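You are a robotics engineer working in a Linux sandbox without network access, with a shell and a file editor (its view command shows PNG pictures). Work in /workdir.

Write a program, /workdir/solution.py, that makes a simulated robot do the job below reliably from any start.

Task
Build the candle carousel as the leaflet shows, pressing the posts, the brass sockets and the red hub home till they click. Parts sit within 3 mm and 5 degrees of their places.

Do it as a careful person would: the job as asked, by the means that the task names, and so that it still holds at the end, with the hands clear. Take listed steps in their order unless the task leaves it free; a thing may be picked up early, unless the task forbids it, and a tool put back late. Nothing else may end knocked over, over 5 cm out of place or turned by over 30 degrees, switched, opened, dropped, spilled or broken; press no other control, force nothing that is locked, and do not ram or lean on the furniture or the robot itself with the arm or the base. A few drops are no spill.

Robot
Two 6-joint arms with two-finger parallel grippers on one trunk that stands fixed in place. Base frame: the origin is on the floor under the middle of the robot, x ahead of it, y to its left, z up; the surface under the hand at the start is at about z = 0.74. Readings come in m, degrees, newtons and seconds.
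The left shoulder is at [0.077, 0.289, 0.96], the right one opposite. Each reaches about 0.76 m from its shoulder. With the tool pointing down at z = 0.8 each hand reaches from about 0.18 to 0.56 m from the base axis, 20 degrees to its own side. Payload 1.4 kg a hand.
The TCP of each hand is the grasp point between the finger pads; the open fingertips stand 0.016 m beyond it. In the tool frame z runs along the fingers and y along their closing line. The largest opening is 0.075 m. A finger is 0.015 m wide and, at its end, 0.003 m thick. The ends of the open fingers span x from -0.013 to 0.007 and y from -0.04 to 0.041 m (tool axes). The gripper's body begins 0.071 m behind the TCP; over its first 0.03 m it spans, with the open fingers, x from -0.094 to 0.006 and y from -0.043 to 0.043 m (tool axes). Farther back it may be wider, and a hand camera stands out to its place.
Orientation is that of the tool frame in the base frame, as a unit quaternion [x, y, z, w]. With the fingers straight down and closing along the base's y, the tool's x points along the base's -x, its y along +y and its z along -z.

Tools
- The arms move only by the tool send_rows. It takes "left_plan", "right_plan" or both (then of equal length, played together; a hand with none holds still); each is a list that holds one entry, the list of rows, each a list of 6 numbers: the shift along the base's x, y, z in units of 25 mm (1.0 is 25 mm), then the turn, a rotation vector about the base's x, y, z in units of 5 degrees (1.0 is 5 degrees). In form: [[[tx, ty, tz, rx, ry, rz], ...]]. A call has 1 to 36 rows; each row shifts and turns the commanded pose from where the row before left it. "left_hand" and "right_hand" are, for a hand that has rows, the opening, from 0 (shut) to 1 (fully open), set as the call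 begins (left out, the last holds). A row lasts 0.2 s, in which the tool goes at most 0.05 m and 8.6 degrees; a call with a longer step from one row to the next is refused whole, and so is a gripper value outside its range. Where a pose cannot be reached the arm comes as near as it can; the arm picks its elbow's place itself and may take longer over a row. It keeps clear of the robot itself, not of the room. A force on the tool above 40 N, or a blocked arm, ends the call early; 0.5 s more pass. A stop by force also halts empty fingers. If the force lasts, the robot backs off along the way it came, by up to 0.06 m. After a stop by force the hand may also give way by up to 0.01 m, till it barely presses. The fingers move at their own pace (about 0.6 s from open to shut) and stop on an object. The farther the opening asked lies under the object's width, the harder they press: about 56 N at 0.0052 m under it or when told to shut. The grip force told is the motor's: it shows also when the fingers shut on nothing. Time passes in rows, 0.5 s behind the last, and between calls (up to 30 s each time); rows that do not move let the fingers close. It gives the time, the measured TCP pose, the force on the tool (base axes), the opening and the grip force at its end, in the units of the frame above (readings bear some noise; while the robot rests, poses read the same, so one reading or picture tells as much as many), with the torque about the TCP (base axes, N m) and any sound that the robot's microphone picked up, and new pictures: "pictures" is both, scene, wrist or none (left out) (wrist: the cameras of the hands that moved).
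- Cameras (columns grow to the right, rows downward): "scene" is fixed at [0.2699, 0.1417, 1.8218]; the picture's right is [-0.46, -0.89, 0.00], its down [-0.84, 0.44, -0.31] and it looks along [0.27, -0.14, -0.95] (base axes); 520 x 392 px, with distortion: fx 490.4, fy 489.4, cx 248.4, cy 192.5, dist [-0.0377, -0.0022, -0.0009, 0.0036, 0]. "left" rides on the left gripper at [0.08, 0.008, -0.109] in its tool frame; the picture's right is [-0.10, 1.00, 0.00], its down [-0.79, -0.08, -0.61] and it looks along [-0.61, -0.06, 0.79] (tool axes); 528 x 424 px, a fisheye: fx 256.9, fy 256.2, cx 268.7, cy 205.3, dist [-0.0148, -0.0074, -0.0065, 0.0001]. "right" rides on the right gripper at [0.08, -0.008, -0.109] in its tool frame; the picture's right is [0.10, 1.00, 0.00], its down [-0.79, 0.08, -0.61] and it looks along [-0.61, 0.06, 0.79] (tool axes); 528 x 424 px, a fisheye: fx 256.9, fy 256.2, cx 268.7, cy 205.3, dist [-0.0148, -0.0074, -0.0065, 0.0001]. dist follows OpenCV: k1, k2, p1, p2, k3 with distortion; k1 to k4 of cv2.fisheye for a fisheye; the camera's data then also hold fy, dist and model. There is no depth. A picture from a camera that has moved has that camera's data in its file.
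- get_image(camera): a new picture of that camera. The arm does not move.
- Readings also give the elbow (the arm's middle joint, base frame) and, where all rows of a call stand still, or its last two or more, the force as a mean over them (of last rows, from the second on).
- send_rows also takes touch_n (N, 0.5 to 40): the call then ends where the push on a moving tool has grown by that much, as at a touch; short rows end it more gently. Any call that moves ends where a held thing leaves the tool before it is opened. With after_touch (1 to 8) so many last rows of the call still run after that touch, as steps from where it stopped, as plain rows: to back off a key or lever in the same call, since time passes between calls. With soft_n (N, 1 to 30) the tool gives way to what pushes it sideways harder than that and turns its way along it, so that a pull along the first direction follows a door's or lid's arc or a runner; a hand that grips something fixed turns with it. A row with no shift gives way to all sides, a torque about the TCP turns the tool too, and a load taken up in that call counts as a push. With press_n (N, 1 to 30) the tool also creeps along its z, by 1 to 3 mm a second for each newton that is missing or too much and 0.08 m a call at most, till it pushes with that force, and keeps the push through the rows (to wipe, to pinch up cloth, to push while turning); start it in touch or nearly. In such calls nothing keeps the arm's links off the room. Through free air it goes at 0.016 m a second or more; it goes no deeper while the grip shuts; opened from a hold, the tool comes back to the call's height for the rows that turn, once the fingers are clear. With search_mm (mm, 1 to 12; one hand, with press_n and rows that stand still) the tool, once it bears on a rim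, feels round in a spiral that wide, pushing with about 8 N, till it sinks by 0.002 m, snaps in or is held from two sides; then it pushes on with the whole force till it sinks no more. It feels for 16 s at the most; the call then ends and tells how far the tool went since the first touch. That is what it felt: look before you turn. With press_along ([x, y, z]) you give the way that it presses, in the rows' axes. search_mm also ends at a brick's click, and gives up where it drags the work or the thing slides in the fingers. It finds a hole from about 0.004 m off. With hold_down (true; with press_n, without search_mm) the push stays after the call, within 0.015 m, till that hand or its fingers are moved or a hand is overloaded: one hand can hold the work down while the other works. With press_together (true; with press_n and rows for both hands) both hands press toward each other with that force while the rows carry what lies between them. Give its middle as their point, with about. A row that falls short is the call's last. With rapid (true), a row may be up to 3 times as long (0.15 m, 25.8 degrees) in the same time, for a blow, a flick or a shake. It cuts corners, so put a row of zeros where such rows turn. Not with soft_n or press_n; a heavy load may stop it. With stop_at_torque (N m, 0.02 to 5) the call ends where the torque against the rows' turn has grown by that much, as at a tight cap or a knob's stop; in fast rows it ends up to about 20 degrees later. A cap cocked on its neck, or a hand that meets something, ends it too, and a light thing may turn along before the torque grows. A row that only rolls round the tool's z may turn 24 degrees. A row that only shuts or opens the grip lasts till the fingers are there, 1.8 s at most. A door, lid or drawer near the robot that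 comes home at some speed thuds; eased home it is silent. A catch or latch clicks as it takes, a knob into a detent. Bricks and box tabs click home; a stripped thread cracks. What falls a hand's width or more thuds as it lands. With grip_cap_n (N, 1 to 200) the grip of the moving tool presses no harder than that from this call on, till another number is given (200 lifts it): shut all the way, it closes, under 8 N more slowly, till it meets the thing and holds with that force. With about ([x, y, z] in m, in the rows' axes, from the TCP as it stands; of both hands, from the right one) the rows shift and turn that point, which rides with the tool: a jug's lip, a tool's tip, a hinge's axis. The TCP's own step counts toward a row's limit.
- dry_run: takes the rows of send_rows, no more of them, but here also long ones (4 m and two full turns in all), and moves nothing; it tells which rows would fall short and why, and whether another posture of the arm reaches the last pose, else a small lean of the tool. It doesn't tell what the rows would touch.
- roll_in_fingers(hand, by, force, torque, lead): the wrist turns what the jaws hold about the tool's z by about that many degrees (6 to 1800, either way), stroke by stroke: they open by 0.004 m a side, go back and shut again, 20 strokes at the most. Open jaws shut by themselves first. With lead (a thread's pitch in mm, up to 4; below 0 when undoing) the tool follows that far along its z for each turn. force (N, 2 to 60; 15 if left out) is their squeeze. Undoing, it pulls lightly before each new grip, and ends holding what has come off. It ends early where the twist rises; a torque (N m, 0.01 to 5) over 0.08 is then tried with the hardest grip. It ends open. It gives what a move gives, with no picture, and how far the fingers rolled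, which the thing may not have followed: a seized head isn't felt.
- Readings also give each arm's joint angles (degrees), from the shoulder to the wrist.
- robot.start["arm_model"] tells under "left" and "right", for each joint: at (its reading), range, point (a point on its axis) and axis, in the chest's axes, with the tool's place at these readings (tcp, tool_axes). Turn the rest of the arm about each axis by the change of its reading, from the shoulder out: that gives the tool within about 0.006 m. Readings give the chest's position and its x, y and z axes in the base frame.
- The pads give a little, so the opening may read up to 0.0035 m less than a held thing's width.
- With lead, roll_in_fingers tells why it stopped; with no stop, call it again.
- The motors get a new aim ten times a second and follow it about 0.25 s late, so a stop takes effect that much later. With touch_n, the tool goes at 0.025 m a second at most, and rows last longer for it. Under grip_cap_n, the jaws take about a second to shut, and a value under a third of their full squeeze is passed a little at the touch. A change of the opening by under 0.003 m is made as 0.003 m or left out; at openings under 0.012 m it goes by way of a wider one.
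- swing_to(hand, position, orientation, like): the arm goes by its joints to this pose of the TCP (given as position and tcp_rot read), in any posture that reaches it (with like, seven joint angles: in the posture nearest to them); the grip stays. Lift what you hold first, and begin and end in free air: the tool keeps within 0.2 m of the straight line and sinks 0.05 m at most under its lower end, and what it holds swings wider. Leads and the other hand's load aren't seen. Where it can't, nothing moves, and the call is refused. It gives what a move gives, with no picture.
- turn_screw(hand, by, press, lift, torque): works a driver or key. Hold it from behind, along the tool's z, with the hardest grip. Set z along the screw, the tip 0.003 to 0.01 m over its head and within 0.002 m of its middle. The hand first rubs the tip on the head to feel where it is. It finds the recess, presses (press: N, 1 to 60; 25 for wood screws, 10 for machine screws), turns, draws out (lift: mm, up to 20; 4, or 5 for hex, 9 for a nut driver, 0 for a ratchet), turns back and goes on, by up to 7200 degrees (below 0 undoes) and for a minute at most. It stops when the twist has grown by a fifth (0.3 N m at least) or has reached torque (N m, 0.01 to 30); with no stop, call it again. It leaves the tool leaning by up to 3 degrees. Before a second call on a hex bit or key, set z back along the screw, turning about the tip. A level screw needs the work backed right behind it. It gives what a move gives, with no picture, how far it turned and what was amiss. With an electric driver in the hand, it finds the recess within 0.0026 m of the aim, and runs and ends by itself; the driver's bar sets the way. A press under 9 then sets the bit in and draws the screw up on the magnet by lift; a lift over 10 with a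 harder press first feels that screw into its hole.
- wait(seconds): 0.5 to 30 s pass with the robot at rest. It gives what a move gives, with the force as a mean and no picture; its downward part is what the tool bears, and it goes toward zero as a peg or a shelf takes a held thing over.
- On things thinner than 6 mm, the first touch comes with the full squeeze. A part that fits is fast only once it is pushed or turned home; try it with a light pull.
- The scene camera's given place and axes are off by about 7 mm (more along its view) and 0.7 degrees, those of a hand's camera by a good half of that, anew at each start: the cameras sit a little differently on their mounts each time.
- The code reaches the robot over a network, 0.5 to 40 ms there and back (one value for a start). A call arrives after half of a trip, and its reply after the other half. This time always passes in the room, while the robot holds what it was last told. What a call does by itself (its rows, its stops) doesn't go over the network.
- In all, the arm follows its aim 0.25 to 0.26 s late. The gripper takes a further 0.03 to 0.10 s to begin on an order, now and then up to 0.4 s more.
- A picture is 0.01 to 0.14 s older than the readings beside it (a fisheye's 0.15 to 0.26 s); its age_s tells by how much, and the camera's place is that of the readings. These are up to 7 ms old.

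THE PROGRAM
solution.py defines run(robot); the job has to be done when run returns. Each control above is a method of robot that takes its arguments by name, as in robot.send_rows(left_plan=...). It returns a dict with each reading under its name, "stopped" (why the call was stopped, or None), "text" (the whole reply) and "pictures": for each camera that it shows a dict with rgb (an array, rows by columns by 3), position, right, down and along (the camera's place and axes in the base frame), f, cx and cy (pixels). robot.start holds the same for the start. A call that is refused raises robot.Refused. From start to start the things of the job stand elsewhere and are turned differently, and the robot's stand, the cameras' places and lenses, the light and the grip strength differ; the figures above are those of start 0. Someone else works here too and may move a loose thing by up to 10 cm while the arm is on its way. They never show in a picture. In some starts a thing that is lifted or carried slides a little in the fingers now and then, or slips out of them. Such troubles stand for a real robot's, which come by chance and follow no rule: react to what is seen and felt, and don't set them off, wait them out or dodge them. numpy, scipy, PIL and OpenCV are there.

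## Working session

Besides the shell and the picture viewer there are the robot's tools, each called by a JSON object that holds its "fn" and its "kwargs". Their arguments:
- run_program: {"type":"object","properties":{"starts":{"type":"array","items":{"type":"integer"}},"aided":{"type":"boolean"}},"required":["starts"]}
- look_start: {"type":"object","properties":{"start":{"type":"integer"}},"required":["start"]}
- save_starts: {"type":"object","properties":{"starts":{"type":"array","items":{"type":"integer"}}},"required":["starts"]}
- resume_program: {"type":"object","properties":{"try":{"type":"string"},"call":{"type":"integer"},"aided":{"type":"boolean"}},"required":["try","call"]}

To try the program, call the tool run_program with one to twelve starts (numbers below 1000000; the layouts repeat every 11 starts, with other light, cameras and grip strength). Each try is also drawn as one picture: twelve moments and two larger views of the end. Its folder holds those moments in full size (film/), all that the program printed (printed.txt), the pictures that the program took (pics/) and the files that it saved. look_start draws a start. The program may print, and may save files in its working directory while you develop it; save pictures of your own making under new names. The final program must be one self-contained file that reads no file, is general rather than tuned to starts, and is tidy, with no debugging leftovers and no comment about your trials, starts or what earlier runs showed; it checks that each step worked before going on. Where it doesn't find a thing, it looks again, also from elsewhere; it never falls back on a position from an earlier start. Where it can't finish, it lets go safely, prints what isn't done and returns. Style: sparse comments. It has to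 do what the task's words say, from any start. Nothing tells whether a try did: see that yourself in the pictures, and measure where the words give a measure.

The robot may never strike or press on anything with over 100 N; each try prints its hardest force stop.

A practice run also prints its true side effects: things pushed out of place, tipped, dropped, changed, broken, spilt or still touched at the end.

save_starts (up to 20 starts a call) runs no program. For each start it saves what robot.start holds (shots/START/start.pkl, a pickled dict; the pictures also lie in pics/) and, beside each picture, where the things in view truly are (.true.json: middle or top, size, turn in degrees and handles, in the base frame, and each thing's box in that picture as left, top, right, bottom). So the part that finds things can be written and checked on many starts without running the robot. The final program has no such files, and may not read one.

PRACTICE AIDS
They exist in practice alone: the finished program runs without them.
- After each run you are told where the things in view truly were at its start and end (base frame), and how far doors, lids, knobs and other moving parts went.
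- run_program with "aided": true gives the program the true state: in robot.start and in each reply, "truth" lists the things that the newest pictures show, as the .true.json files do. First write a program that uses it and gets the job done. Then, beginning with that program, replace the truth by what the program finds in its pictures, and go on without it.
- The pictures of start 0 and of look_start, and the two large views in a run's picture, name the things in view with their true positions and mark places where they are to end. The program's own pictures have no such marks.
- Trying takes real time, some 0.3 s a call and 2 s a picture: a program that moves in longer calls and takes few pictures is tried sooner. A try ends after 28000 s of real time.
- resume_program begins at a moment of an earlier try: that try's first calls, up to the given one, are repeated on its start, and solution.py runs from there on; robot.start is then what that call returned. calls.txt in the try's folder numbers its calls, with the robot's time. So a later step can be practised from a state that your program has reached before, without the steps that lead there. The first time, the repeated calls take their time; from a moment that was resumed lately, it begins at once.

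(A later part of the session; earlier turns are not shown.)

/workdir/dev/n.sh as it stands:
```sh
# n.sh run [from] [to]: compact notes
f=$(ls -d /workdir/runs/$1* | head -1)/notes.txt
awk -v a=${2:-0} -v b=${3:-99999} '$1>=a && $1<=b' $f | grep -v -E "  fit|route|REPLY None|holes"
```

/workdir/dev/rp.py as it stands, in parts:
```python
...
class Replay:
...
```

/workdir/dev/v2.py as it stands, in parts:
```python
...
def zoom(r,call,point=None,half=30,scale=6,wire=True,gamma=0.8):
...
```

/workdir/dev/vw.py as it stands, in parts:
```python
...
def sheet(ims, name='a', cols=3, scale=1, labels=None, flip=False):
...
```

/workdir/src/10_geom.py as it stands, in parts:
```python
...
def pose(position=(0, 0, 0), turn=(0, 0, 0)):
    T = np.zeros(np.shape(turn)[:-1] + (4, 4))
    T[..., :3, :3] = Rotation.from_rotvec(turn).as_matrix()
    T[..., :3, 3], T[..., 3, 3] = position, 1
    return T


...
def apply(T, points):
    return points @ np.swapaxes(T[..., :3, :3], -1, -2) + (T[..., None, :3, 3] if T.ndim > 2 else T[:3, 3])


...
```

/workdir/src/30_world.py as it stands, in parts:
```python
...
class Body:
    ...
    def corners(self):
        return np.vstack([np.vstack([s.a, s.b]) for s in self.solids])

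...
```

```bash
cd /workdir/dev; cat v1.py v2.py; sh n.sh 028_start54 505 620 | grep -v guess | cut -c1-150; grep -E "^5(4[0-9]|5[0-9]|7[0-9]) .*fit right sock" ../runs/028_start54/notes.txt
```

```text
from rp import *
r=Replay(sys.argv[1]); calls=[int(c) for c in sys.argv[2].split(',')]; sc=float(sys.argv[3]) if len(sys.argv)>3 else 1.5
sheet([r.fitted(c,sc) for c in calls],cols=int(sys.argv[4]) if len(sys.argv)>4 else 2,flip=True,labels=calls)
from rp import *
def zoom(r,call,point=None,half=30,scale=6,wire=True,gamma=0.8):
    P=next(t for t in r.S if t[0]>=call)[4]; bodies=r.state(call,after=True); sh=r.shot(call); J=r.job
    if len(r.S[0])<10: J.world.P=P.astype(float); sh.match(bodies)
    held=[b for b in J.world.bodies if b.parent in J.arms.values() and b.kind in KINDS]
    if not held and point is None: point=J.world.focus
    p=point if point is not None else apply(held[0].pose(),UP*KINDS[held[0].kind].tip*0.3)
    if callable(p): p=p(J)
    uv=np.round(sh.project(p[None])[0][0]).astype(int)
    rgb=np.pad(r.rgb(call),((half,half),(half,half),(0,0))); uv=np.clip(uv,0,[527,423])
    im=rgb[uv[1]:uv[1]+2*half,uv[0]:uv[0]+2*half]
    im=cv2.resize(((im/255.)**gamma*255).astype(np.uint8),None,fx=scale,fy=scale,interpolation=cv2.INTER_CUBIC)
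    o=sh.outline([b for b in J.world.bodies if b.solids and b.present() and b.kind not in('hand','finger','fence')],2.0)
    if o is not None and wire:
        off,m=sh.edges(o); w=(m*np.exp(-0.5*(off/0.9)**2)).sum(0)
        for u,a,pl in zip(o['uv'],w,o['plain']):
            cv2.circle(im,tuple(int(v) for v in np.round((u-uv+half+0.5)*scale-0.5)),1,(0,255,255) if a>0.08 else (0,0,255) if pl else (255,0,255),-1)
    return im
if __name__=='__main__':
    r=Replay(sys.argv[1]); calls=[int(c) for c in sys.argv[2].split(',')]; half=int(sys.argv[3]) if len(sys.argv)>3 else 30
    sheet([zoom(r,c,half=half,scale=180/half) for c in calls],cols=4,flip=True,labels=calls)
505 INJECT socket [534.7 -388.7 990.8] 0
505 TROUBLE injected drop
515 discovered True 4.27 table [537.4 -391.9 773.7] [0.38 -0.90 -0.22]
519 discovered True 13.9 table [537.9 -398.3 774.8] [0.98 -0.12 -0.13]
519 plan socket 37 -1e+03 10.9
519 plan socket 9 11.3 9.3
519 plan socket 27 -1e+03 10.6
519 plan socket 9 11.4 9.3
519 plan socket 27 -1e+03 10.6
519 turn over right 6.89 15 4 0.209
519 withdraw [2.8 -0.5 2.8]
529 grip miss [0.67 0.09 0.09 -0.16 -0.08 -0.01]
531 width 0.0158
533 in hand [2.0 -0.0 -1.9 -0.1 -2.1 -0.0] 0.596
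533 withdraw [-4.0 0.0 -0.0]
535 REPLY stopped in row 17 (right hand): the held thing left the tool; the commanded pose is now the measured one {'stopped in row 17 (right hand)': 
535 TROUBLE stopped in row 17 (right hand): the held thing left the tool; the commanded pose is now the measured one
545 discovered True 10.1 table [309.0 -381.6 752.5] [0.80 0.56 -0.22]
549 discovered True 9.56 table [311.6 -380.3 748.1] [0.20 0.68 0.71]
549 plan socket 36 4 8.4
549 withdraw [-0.0 0.0 10.0]
558 TROUBLE the socket is not where it was
563 withdraw [-0.0 0.0 20.0]
567 discovered True 23.5 table [305.2 -375.6 754.0] [0.86 0.46 -0.23]
567 withdraw [-10.2 4.5 27.9]
572 discovered True 11.7 table [306.1 -374.8 748.7] [0.50 0.49 0.72]
572 plan socket 36 4 8.41
572 withdraw [3.3 2.3 -0.0]
575 withdraw [3.8 -1.1 -0.0]
580 shifted socket 0.509 0.638
591 grip miss [0.6 -0.6 -0.2 2.4 -0.8 -0.5]
593 width 0.0177
595 in hand [0.4 0.2 -0.5 1.0 -3.2 0.0] 0.784
595 aim [-1.7]
595 aim [-1.7]
595 watch 2.61 67 203
596 withdraw [-0.0 0.0 4.0]
604 shifted base 0.5 0.814
605 shifted socket 0.439 0.527
605 hover [-19.6 2.0 -26.0 6.0 42.2 -5.0] 19.2
607 TROUBLE the right arm cannot reach that far
610 shifted base 0.319 0.805
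611 shifted tray 0.357 0.455
611 shifted rack 0.521 0.809
612 withdraw [-21.2 4.2 33.7]
613 aim [-1000.0]
613 aim [-39.1]
613 aim [-1000.0]
613 aim [10.8]
613 watch 1.29 1 2134
619 shifted socket 0.179 0.667
554   fit right sock:0.45/46 s1.5
554   fit right sock:0.44/47 s1.2
556   fit right sock:0.36/52 s1.2
556   fit right sock:0.38/53 s0.7
558   fit right sock:0.33/62 s1.2
558   fit right sock:0.42/58 s1.8
578   fit right sock:0.57/44 s1.3
578   fit right sock:0.64/45 s2.1
```

```bash
cd /workdir/dev; export OMP_NUM_THREADS=1; cat > v3.py <<'E'
# v3.py RUN calls bodyname index [half]: zoom on a body, raw and with outline
from v2 import *
r=Replay(sys.argv[1]); calls=[int(c) for c in sys.argv[2].split(',')]; kind,idx=sys.argv[3],int(sys.argv[4]); half=int(sys.argv[5]) if len(sys.argv)>5 else 36
def pt(J):
    b=[b for b in J.world.bodies if b.kind==kind][idx]; return apply(b.pose(),b.corners().mean(0))
ims=[];lab=[]
for c in calls:
    c=next(k for k in sorted(r.files) if k>=c); ims.append(zoom(r,c,pt,half,170/half)); lab.append('%d %s'%(c,r.files[c][0]))
sheet(ims,cols=4,flip=True,labels=lab)
E
python3 v3.py 028_start54 519,523,526,532,544,545,549,554,556,558,572,578,580,594,604,605 socket 1
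```

```text
(no output)
```

View /workdir/view/a.png

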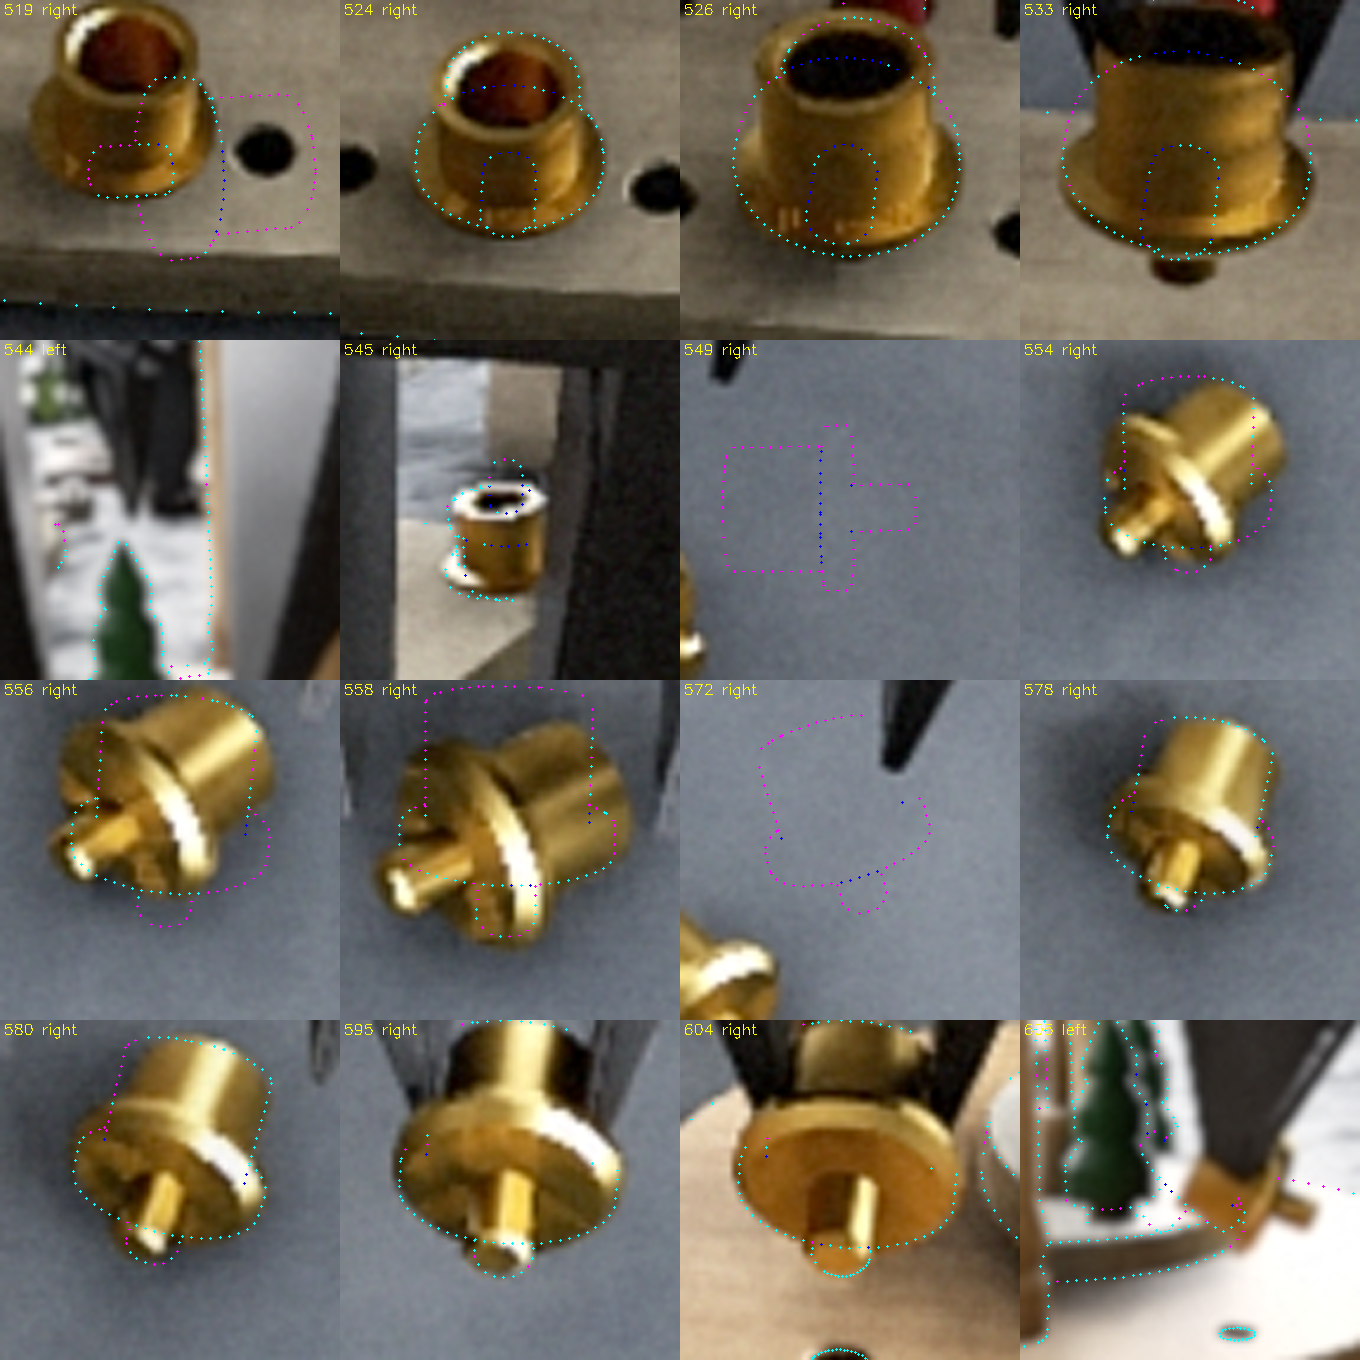

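```bash
cd /workdir/dev; export OMP_NUM_THREADS=1; sh n.sh 028_start55 399 520 | grep -v -E "guess|withdraw" | cut -c1-110 | head -50;  sh n.sh 028_start63 412 470 | grep -v -E "guess|withdraw" | cut -c1-110; python3 v3.py 028_start55 403,405,408,416,420,428,429,432,436,440,460,470 socket 0 44; cp ../view/a.png ../view/b.png; python3 v3.py 028_start63 416,418,422,432,440,452,459,468 socket 0 44
```

```text
399 discovered True 28.2 table [539.7 -68.4 770.5] [-0.30 0.56 0.77]
399 plan socket 14 0.239 10.7
399 plan socket 6 10.6 8.36
399 plan socket 14 0.239 12.3
417 grip miss [0.1 0.8 1.8 -2.3 -1.0 -0.4]
419 width 0.0194
421 in hand [-0.4 0.1 -0.2 0.6 2.3 0.0] 0.885
421 aim [-1000.0]
421 aim [8.9]
421 watch 3.25 64 2083
429 shifted socket 0.575 0.81
429 hover [-2.3 -5.3 -6.2 -14.2 1.6 0.4] 6.19
432 hover [-1.7 4.3 -5.2 -0.4 0.3 0.3] 4.78
437 hover [-2.7 -1.3 -8.2 -3.4 0.7 0.1] 1.09
440 hover [-7.8 4.1 -12.6 -0.3 1.1 0.7] 6.09
444 hover [-5.9 2.9 -10.8 -0.8 0.5 0.6] 4.27
450 hover [-7.6 2.5 -10.9 -0.9 1.0 0.6] 5.03
453 hover [-6.2 3.9 -10.9 -0.3 0.4 0.7] 5.32
457 hover [-5.6 2.0 -9.8 -1.5 0.3 0.7] 3.46
464 hover [-3.1 -0.7 -11.1 -2.4 -0.4 0.5] 1.15
468 hover [-9.1 2.6 -11.5 -1.1 1.0 0.7] 6.12
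474 hover [-5.9 5.0 -13.7 0.0 0.4 0.8] 5.41
477 hover [-7.2 3.9 -13.0 -0.3 0.8 0.7] 4.89
481 hover [-7.2 2.7 -12.5 -0.3 1.0 0.4] 4.03
484 hover [-6.6 1.5 -11.6 -0.8 0.9 0.5] 2.96
488 hover [-6.0 2.2 -11.7 -0.4 0.3 0.6] 3
494 hover [-10.3 0.4 -15.7 -0.9 1.7 0.5] 4.96
497 hover [-7.8 0.4 -15.0 -0.9 0.9 0.5] 3.1
501 hover [-8.1 -0.6 -14.4 -1.1 1.1 0.4] 2.9
504 hover [-7.8 0.2 -13.8 -0.8 1.0 0.4] 3.2
508 hover [-6.4 0.2 -13.6 -0.7 0.5 0.4] 2.36
510 aligned [-2.5 0.6 0.7 -0.7 -0.1 0.4] -7.49
511 dip [-4.6 -4.1 -5.6 -2.1 0.2 0.3]
515 hover [-2.5 -2.7 -12.6 -0.9 0.1 -0.1] 2.02
518 hover [-4.1 -5.8 -11.0 -2.1 0.7 0.0] 5.24
412 discovered True 1.72 table [529.3 -280.6 774.8] [-0.95 0.26 -0.19]
412 plan socket 8 4 9.59
424 grip miss [-0.36 -0.17 -0.81 1.28 -0.20 0.70]
426 width 0
436 grip miss [2.0 0.3 -0.4 -0.3 -0.5 -0.3]
438 width 0
443 grip miss [0.9 0.2 -2.4 -1.6 -0.3 -1.5]
445 width 0
447 TROUBLE the socket was not gripped
453 plan socket 6 4 5.52
459 shifted socket 0.383 0.571
468 shifted socket 0.471 0.558
```

View /workdir/view/b.png

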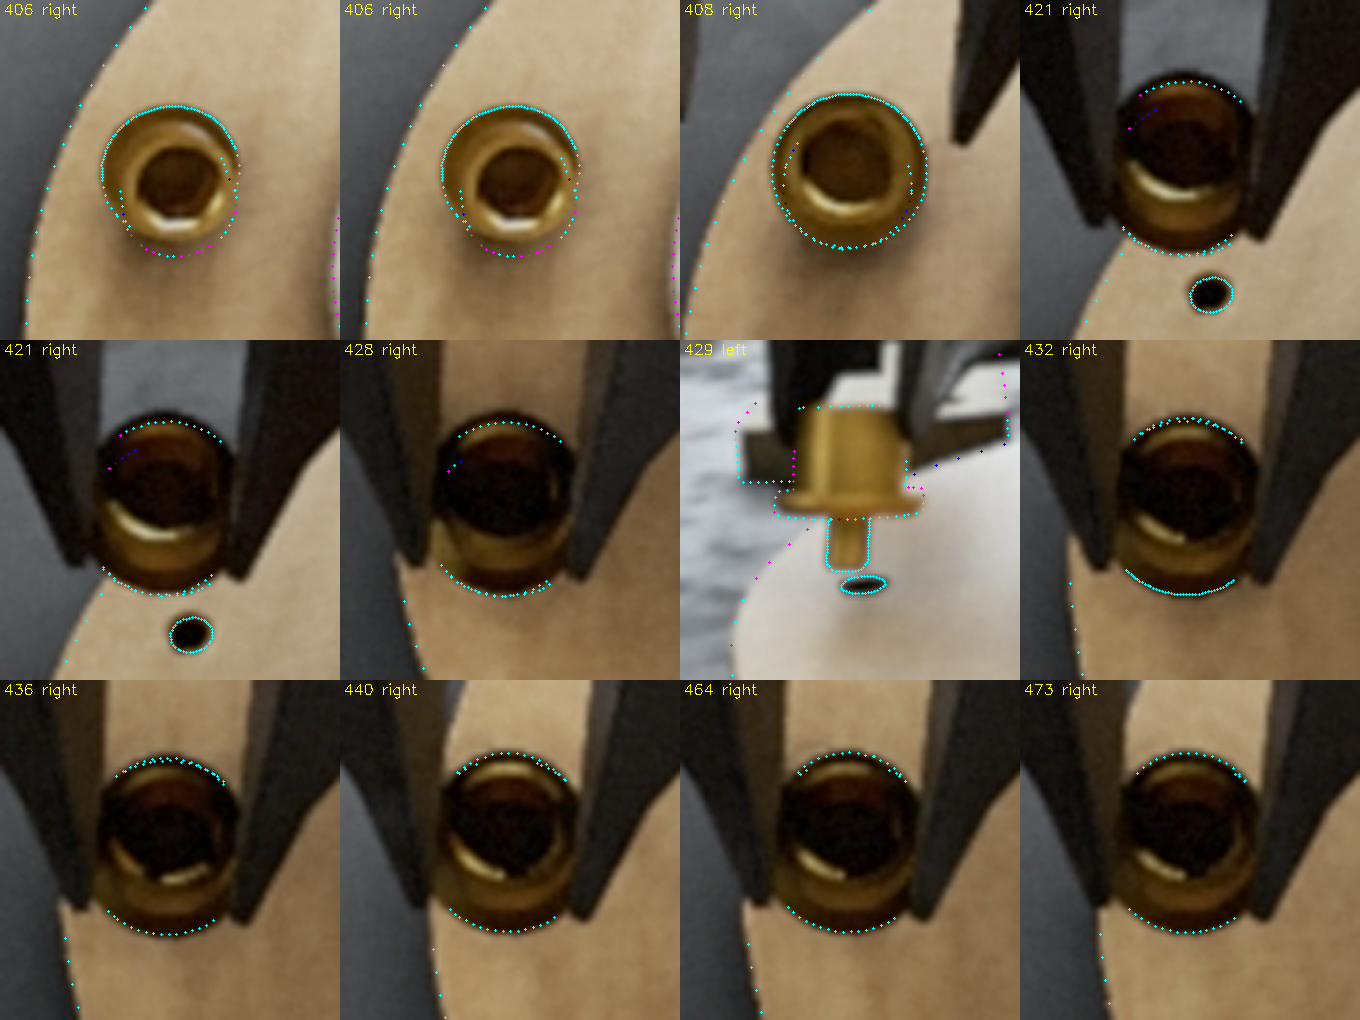

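View /workdir/view/a.png

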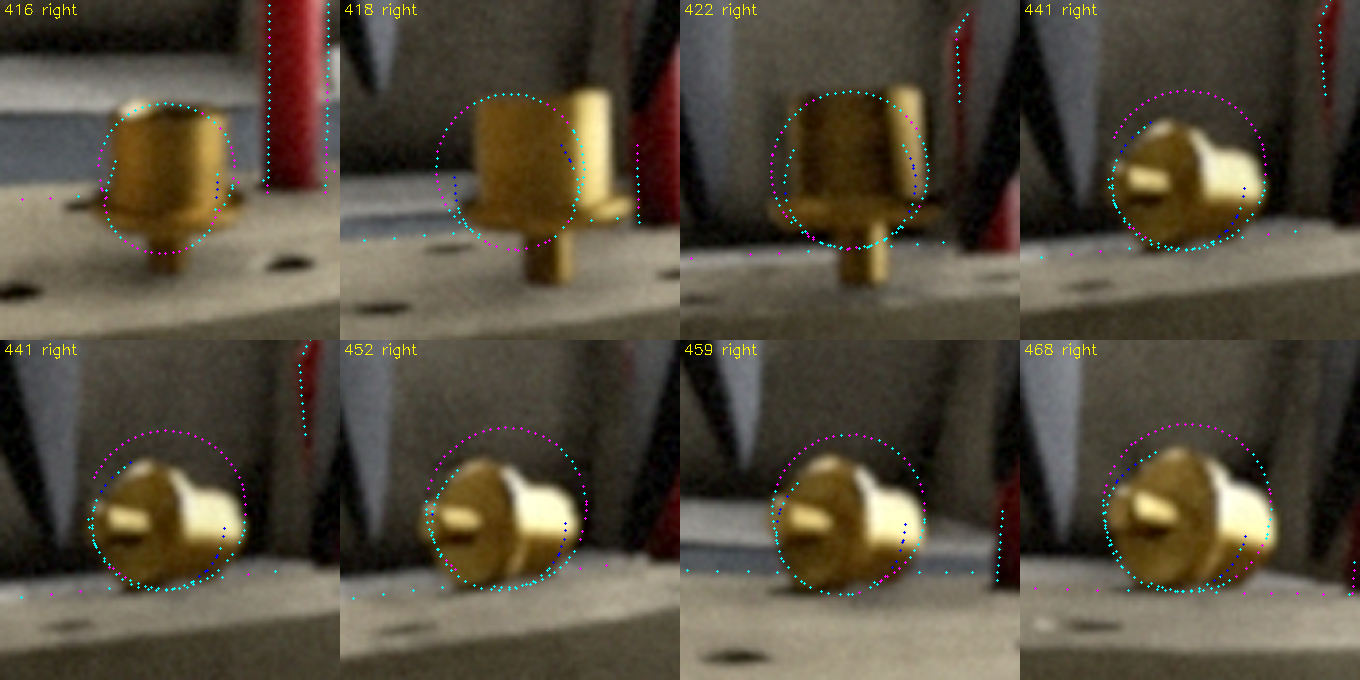

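```bash
cd /workdir/dev; export OMP_NUM_THREADS=1; sh n.sh 028_start57 604 660 | grep -v -E "guess|withdraw" | cut -c1-110 | head -30; echo; sh n.sh 028_start63 734 800 | grep -v -E "guess|withdraw" | cut -c1-110| head -30; echo;  sh n.sh 028_start56 464 508 | grep -v -E "guess|withdraw" | cut -c1-110| head -30; echo;  sh n.sh 028_start55 1031 1346 | grep -E "TROUBLE|discov|width|turn over|plan|placed" | cut -c1-110| head -50
```

```text
604 discovered True 14.5 table [411.5 -342.6 752.9] [-0.14 -0.96 -0.25]
604 plan socket 56 4 4.94
618 grip miss [0.40 -0.13 -0.11 -0.97 0.54 0.22]
620 width 0.0194
622 in hand [-0.52 -0.04 -0.36 -0.20 -1.36 0.02] 0.866
622 aim [7.0]
622 watch 3.22 54 0
630 hover [-3.2 -0.5 -4.3 -0.4 0.3 0.1] 2.49
632 hover [0.5 -1.6 -0.8 -0.7 -1.6 -0.4] 1.58
636 hover [-1.6 -0.8 -4.9 0.1 0.6 0.0] 1.13
638 hover [0.0 -3.3 -3.6 -0.5 0.4 -0.3] 2.14
644 hover [-2.1 -1.6 -5.4 -0.1 1.3 -0.0] 1.02
649 aligned [-0.39 -0.09 0.70 0.34 0.66 -0.18] -3.76
650 dip [-0.0 0.6 2.3 0.5 0.6 -0.2]
651 wiggle [-0.3 0.1 3.5 0.4 0.6 -0.2]
652 push 19 [416.8 41.5 787.8] True
652 pushed [1.5 -0.9 9.4 -0.1 -0.5 -0.4]
652 down [1.5 -0.9 -1.2 -0.1 -0.5 -0.4]
652 seated [1.5 -0.9 -1.2 -0.1 -0.5 -0.4] [0.3 0.1 -0.1 0.7 -1.5 -0.0]
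657 placed socket [0.17 0.18 0.51 0.30 -0.30 0.00] 0.811 [428.1 38.0 763.2]
657 STEP 9 socket cpu 377 wall 1817
657 plan socket 5 10.5 3.11

734 discovered True 7.57 table [411.5 -422.4 751.3] [0.07 0.96 -0.27]
734 plan socket 56 1.63 4.34
734 plan socket 8 11.1 10.3
734 plan socket 56 1.63 4.5
734 plan socket 8 11.1 10.3
734 plan socket 56 1.63 4.49
750 grip miss [-1.1 0.7 -4.6 -0.3 -1.2 -0.4]
752 width 0.0187
754 in hand [-0.72 0.02 -1.49 -0.13 0.16 0.02] 0.725
754 aim [2.0]
754 watch 3.22 85 286
764 hover [-1.1 -2.8 -5.8 -1.5 1.4 -0.2] 1.58
772 hover [-2.3 0.6 -2.9 -0.6 1.0 0.6] 1.97
780 hover [-1.5 0.2 -3.6 -1.1 1.9 0.3] 1.29
784 hover [-2.1 -1.4 -5.2 -1.5 2.2 0.1] 0.778
788 hover [0.0 -0.8 -3.7 -0.0 0.3 0.1] 1.14
791 aligned [-0.29 -0.14 0.70 0.04 0.41 0.31] -5.32
792 dip [-0.1 0.0 1.6 0.1 0.4 0.3]
793 wiggle [-0.2 -0.0 3.5 0.1 0.5 0.4]
794 push 19 [420.9 49.5 786.0] True
794 pushed [1.3 0.7 8.9 0.4 -0.0 0.7]
794 down [1.3 0.7 -1.7 0.4 -0.0 0.7]
794 seated [1.3 0.7 -1.7 0.4 -0.0 0.7] [-0.1 -0.3 0.3 -1.1 -3.9 -0.1]
799 placed socket [-0.3 -0.2 1.0 0.2 -3.6 0.0] 0.838 [428.7 61.0 763.1]
799 STEP 9 socket cpu 750 wall 2261
799 plan socket 5 10.7 7.32

464 discovered True 14.3 table [652.1 -32.8 746.9] [-0.57 -0.40 0.72]
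464 plan socket 38 4 11.2
482 grip miss [-0.8 0.4 -1.6 -2.0 -0.2 -2.0]
484 width 0.0195
486 in hand [0.5 0.3 0.9 4.0 -1.9 0.1] 0.83
486 aim [11.8]
486 watch 2.71 26 0
494 hover [-2.7 -1.3 -5.8 -0.7 0.1 0.1] 0.938
496 aligned [-0.11 -0.11 0.70 -0.44 -0.65 0.16] -5.64
497 dip [0.30 0.08 1.10 -0.42 -0.74 0.20]
498 wiggle [0.5 0.1 2.5 -0.4 -0.9 0.2]
499 push 19 [548.7 -34.7 793.2] False
499 pushed [1.2 0.6 4.9 -0.3 -1.1 0.2]
500 down [1.1 0.5 -3.5 -0.3 -1.1 0.2]
501 push 19 [549.1 -34.5 792.5] False
502 push 25 [549.5 -35.2 788.7] True
502 seated [0.24 1.26 -1.20 -0.07 -0.90 0.38] [0.5 -0.4 1.2 3.8 -2.0 0.1]
507 placed socket [0.04 0.01 0.67 -0.79 0.60 0.00] 0.859 [550.7 -23.8 762.5]
507 STEP 8 socket cpu 288 wall 1325
507 plan socket 8 11 10.4

1031 discovered True 16.2 table [459.8 -390.5 759.0] [0.05 -0.00 -1.00]
1031 plan socket 42 -1e+03 8.44
1031 plan socket 5 10.5 6.34
1031 plan socket 27 -1e+03 10.6
1031 plan socket 5 10.5 6.34
1031 plan socket 28 -1e+03 13
1031 turn over right 0.615 19 4 60
1050 width 0.0263
1064 discovered True 12.4 table [532.7 -483.0 770.0] [-0.31 0.50 0.80]
1068 discovered True 11.1 table [532.8 -483.2 768.9] [-0.66 0.05 0.75]
1068 plan socket 44 4 12.3
1073 TROUBLE the socket is not where it was
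1081 discovered False 0 table [532.8 -483.2 768.9] [-0.66 0.05 0.75]
1086 discovered True 14.3 table [533.0 -483.0 768.2] [-0.65 0.06 0.76]
1090 discovered True 11.4 table [533.4 -482.7 767.5] [-0.66 0.08 0.74]
1090 plan socket 38 4 7.45
1095 TROUBLE the socket is not where it was
1103 discovered False 0 table [533.4 -482.7 767.5] [-0.66 0.08 0.74]
1108 discovered True 14.3 table [533.0 -482.7 767.7] [-0.67 0.07 0.74]
1112 discovered True 9.96 table [532.6 -482.7 768.4] [-0.64 0.08 0.76]
1112 plan socket 44 4 12.3
1117 TROUBLE the socket is not where it was
1125 discovered False 0 table [532.6 -482.7 768.4] [-0.64 0.08 0.76]
1130 discovered True 14.7 table [532.4 -482.7 767.8] [-0.67 0.08 0.74]
1134 discovered True 11.2 table [532.4 -482.5 767.8] [-0.67 0.06 0.74]
1134 plan socket 38 4 7.49
1139 TROUBLE the socket is not where it was
1147 discovered False 0 table [532.4 -482.5 767.8] [-0.67 0.06 0.74]
1152 discovered True 15.8 table [532.1 -482.6 768.0] [-0.67 0.08 0.74]
1156 discovered True 10.9 table [531.9 -482.7 768.0] [-0.65 0.07 0.76]
1156 plan socket 44 4 12.3
1161 TROUBLE the socket is not where it was
1169 discovered False 0 table [531.9 -482.7 768.0] [-0.65 0.07 0.76]
1174 discovered True 16 table [531.4 -483.3 768.6] [-0.59 0.35 0.72]
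1178 discovered True 11.4 table [531.6 -482.6 768.1] [-0.64 0.06 0.77]
1178 plan socket 44 4 12.3
1183 TROUBLE the socket is not where it was
1183 plan socket 9 10.9 9.03
1200 width 0.0191
1232 TROUBLE injected drop
1267 TROUBLE the base is not where it was
1288 discovered True 2.44 table [441.3 -447.5 753.9] [-0.68 0.71 -0.16]
1292 discovered True 7.52 table [433.9 -443.9 748.9] [0.77 0.02 0.64]
1292 plan socket 45 4 8.05
1307 width 0.0191
1338 placed socket [-0.1 -0.0 0.7 0.6 2.4 0.0] 0.707 [400.9 -145.2 764.1]
```

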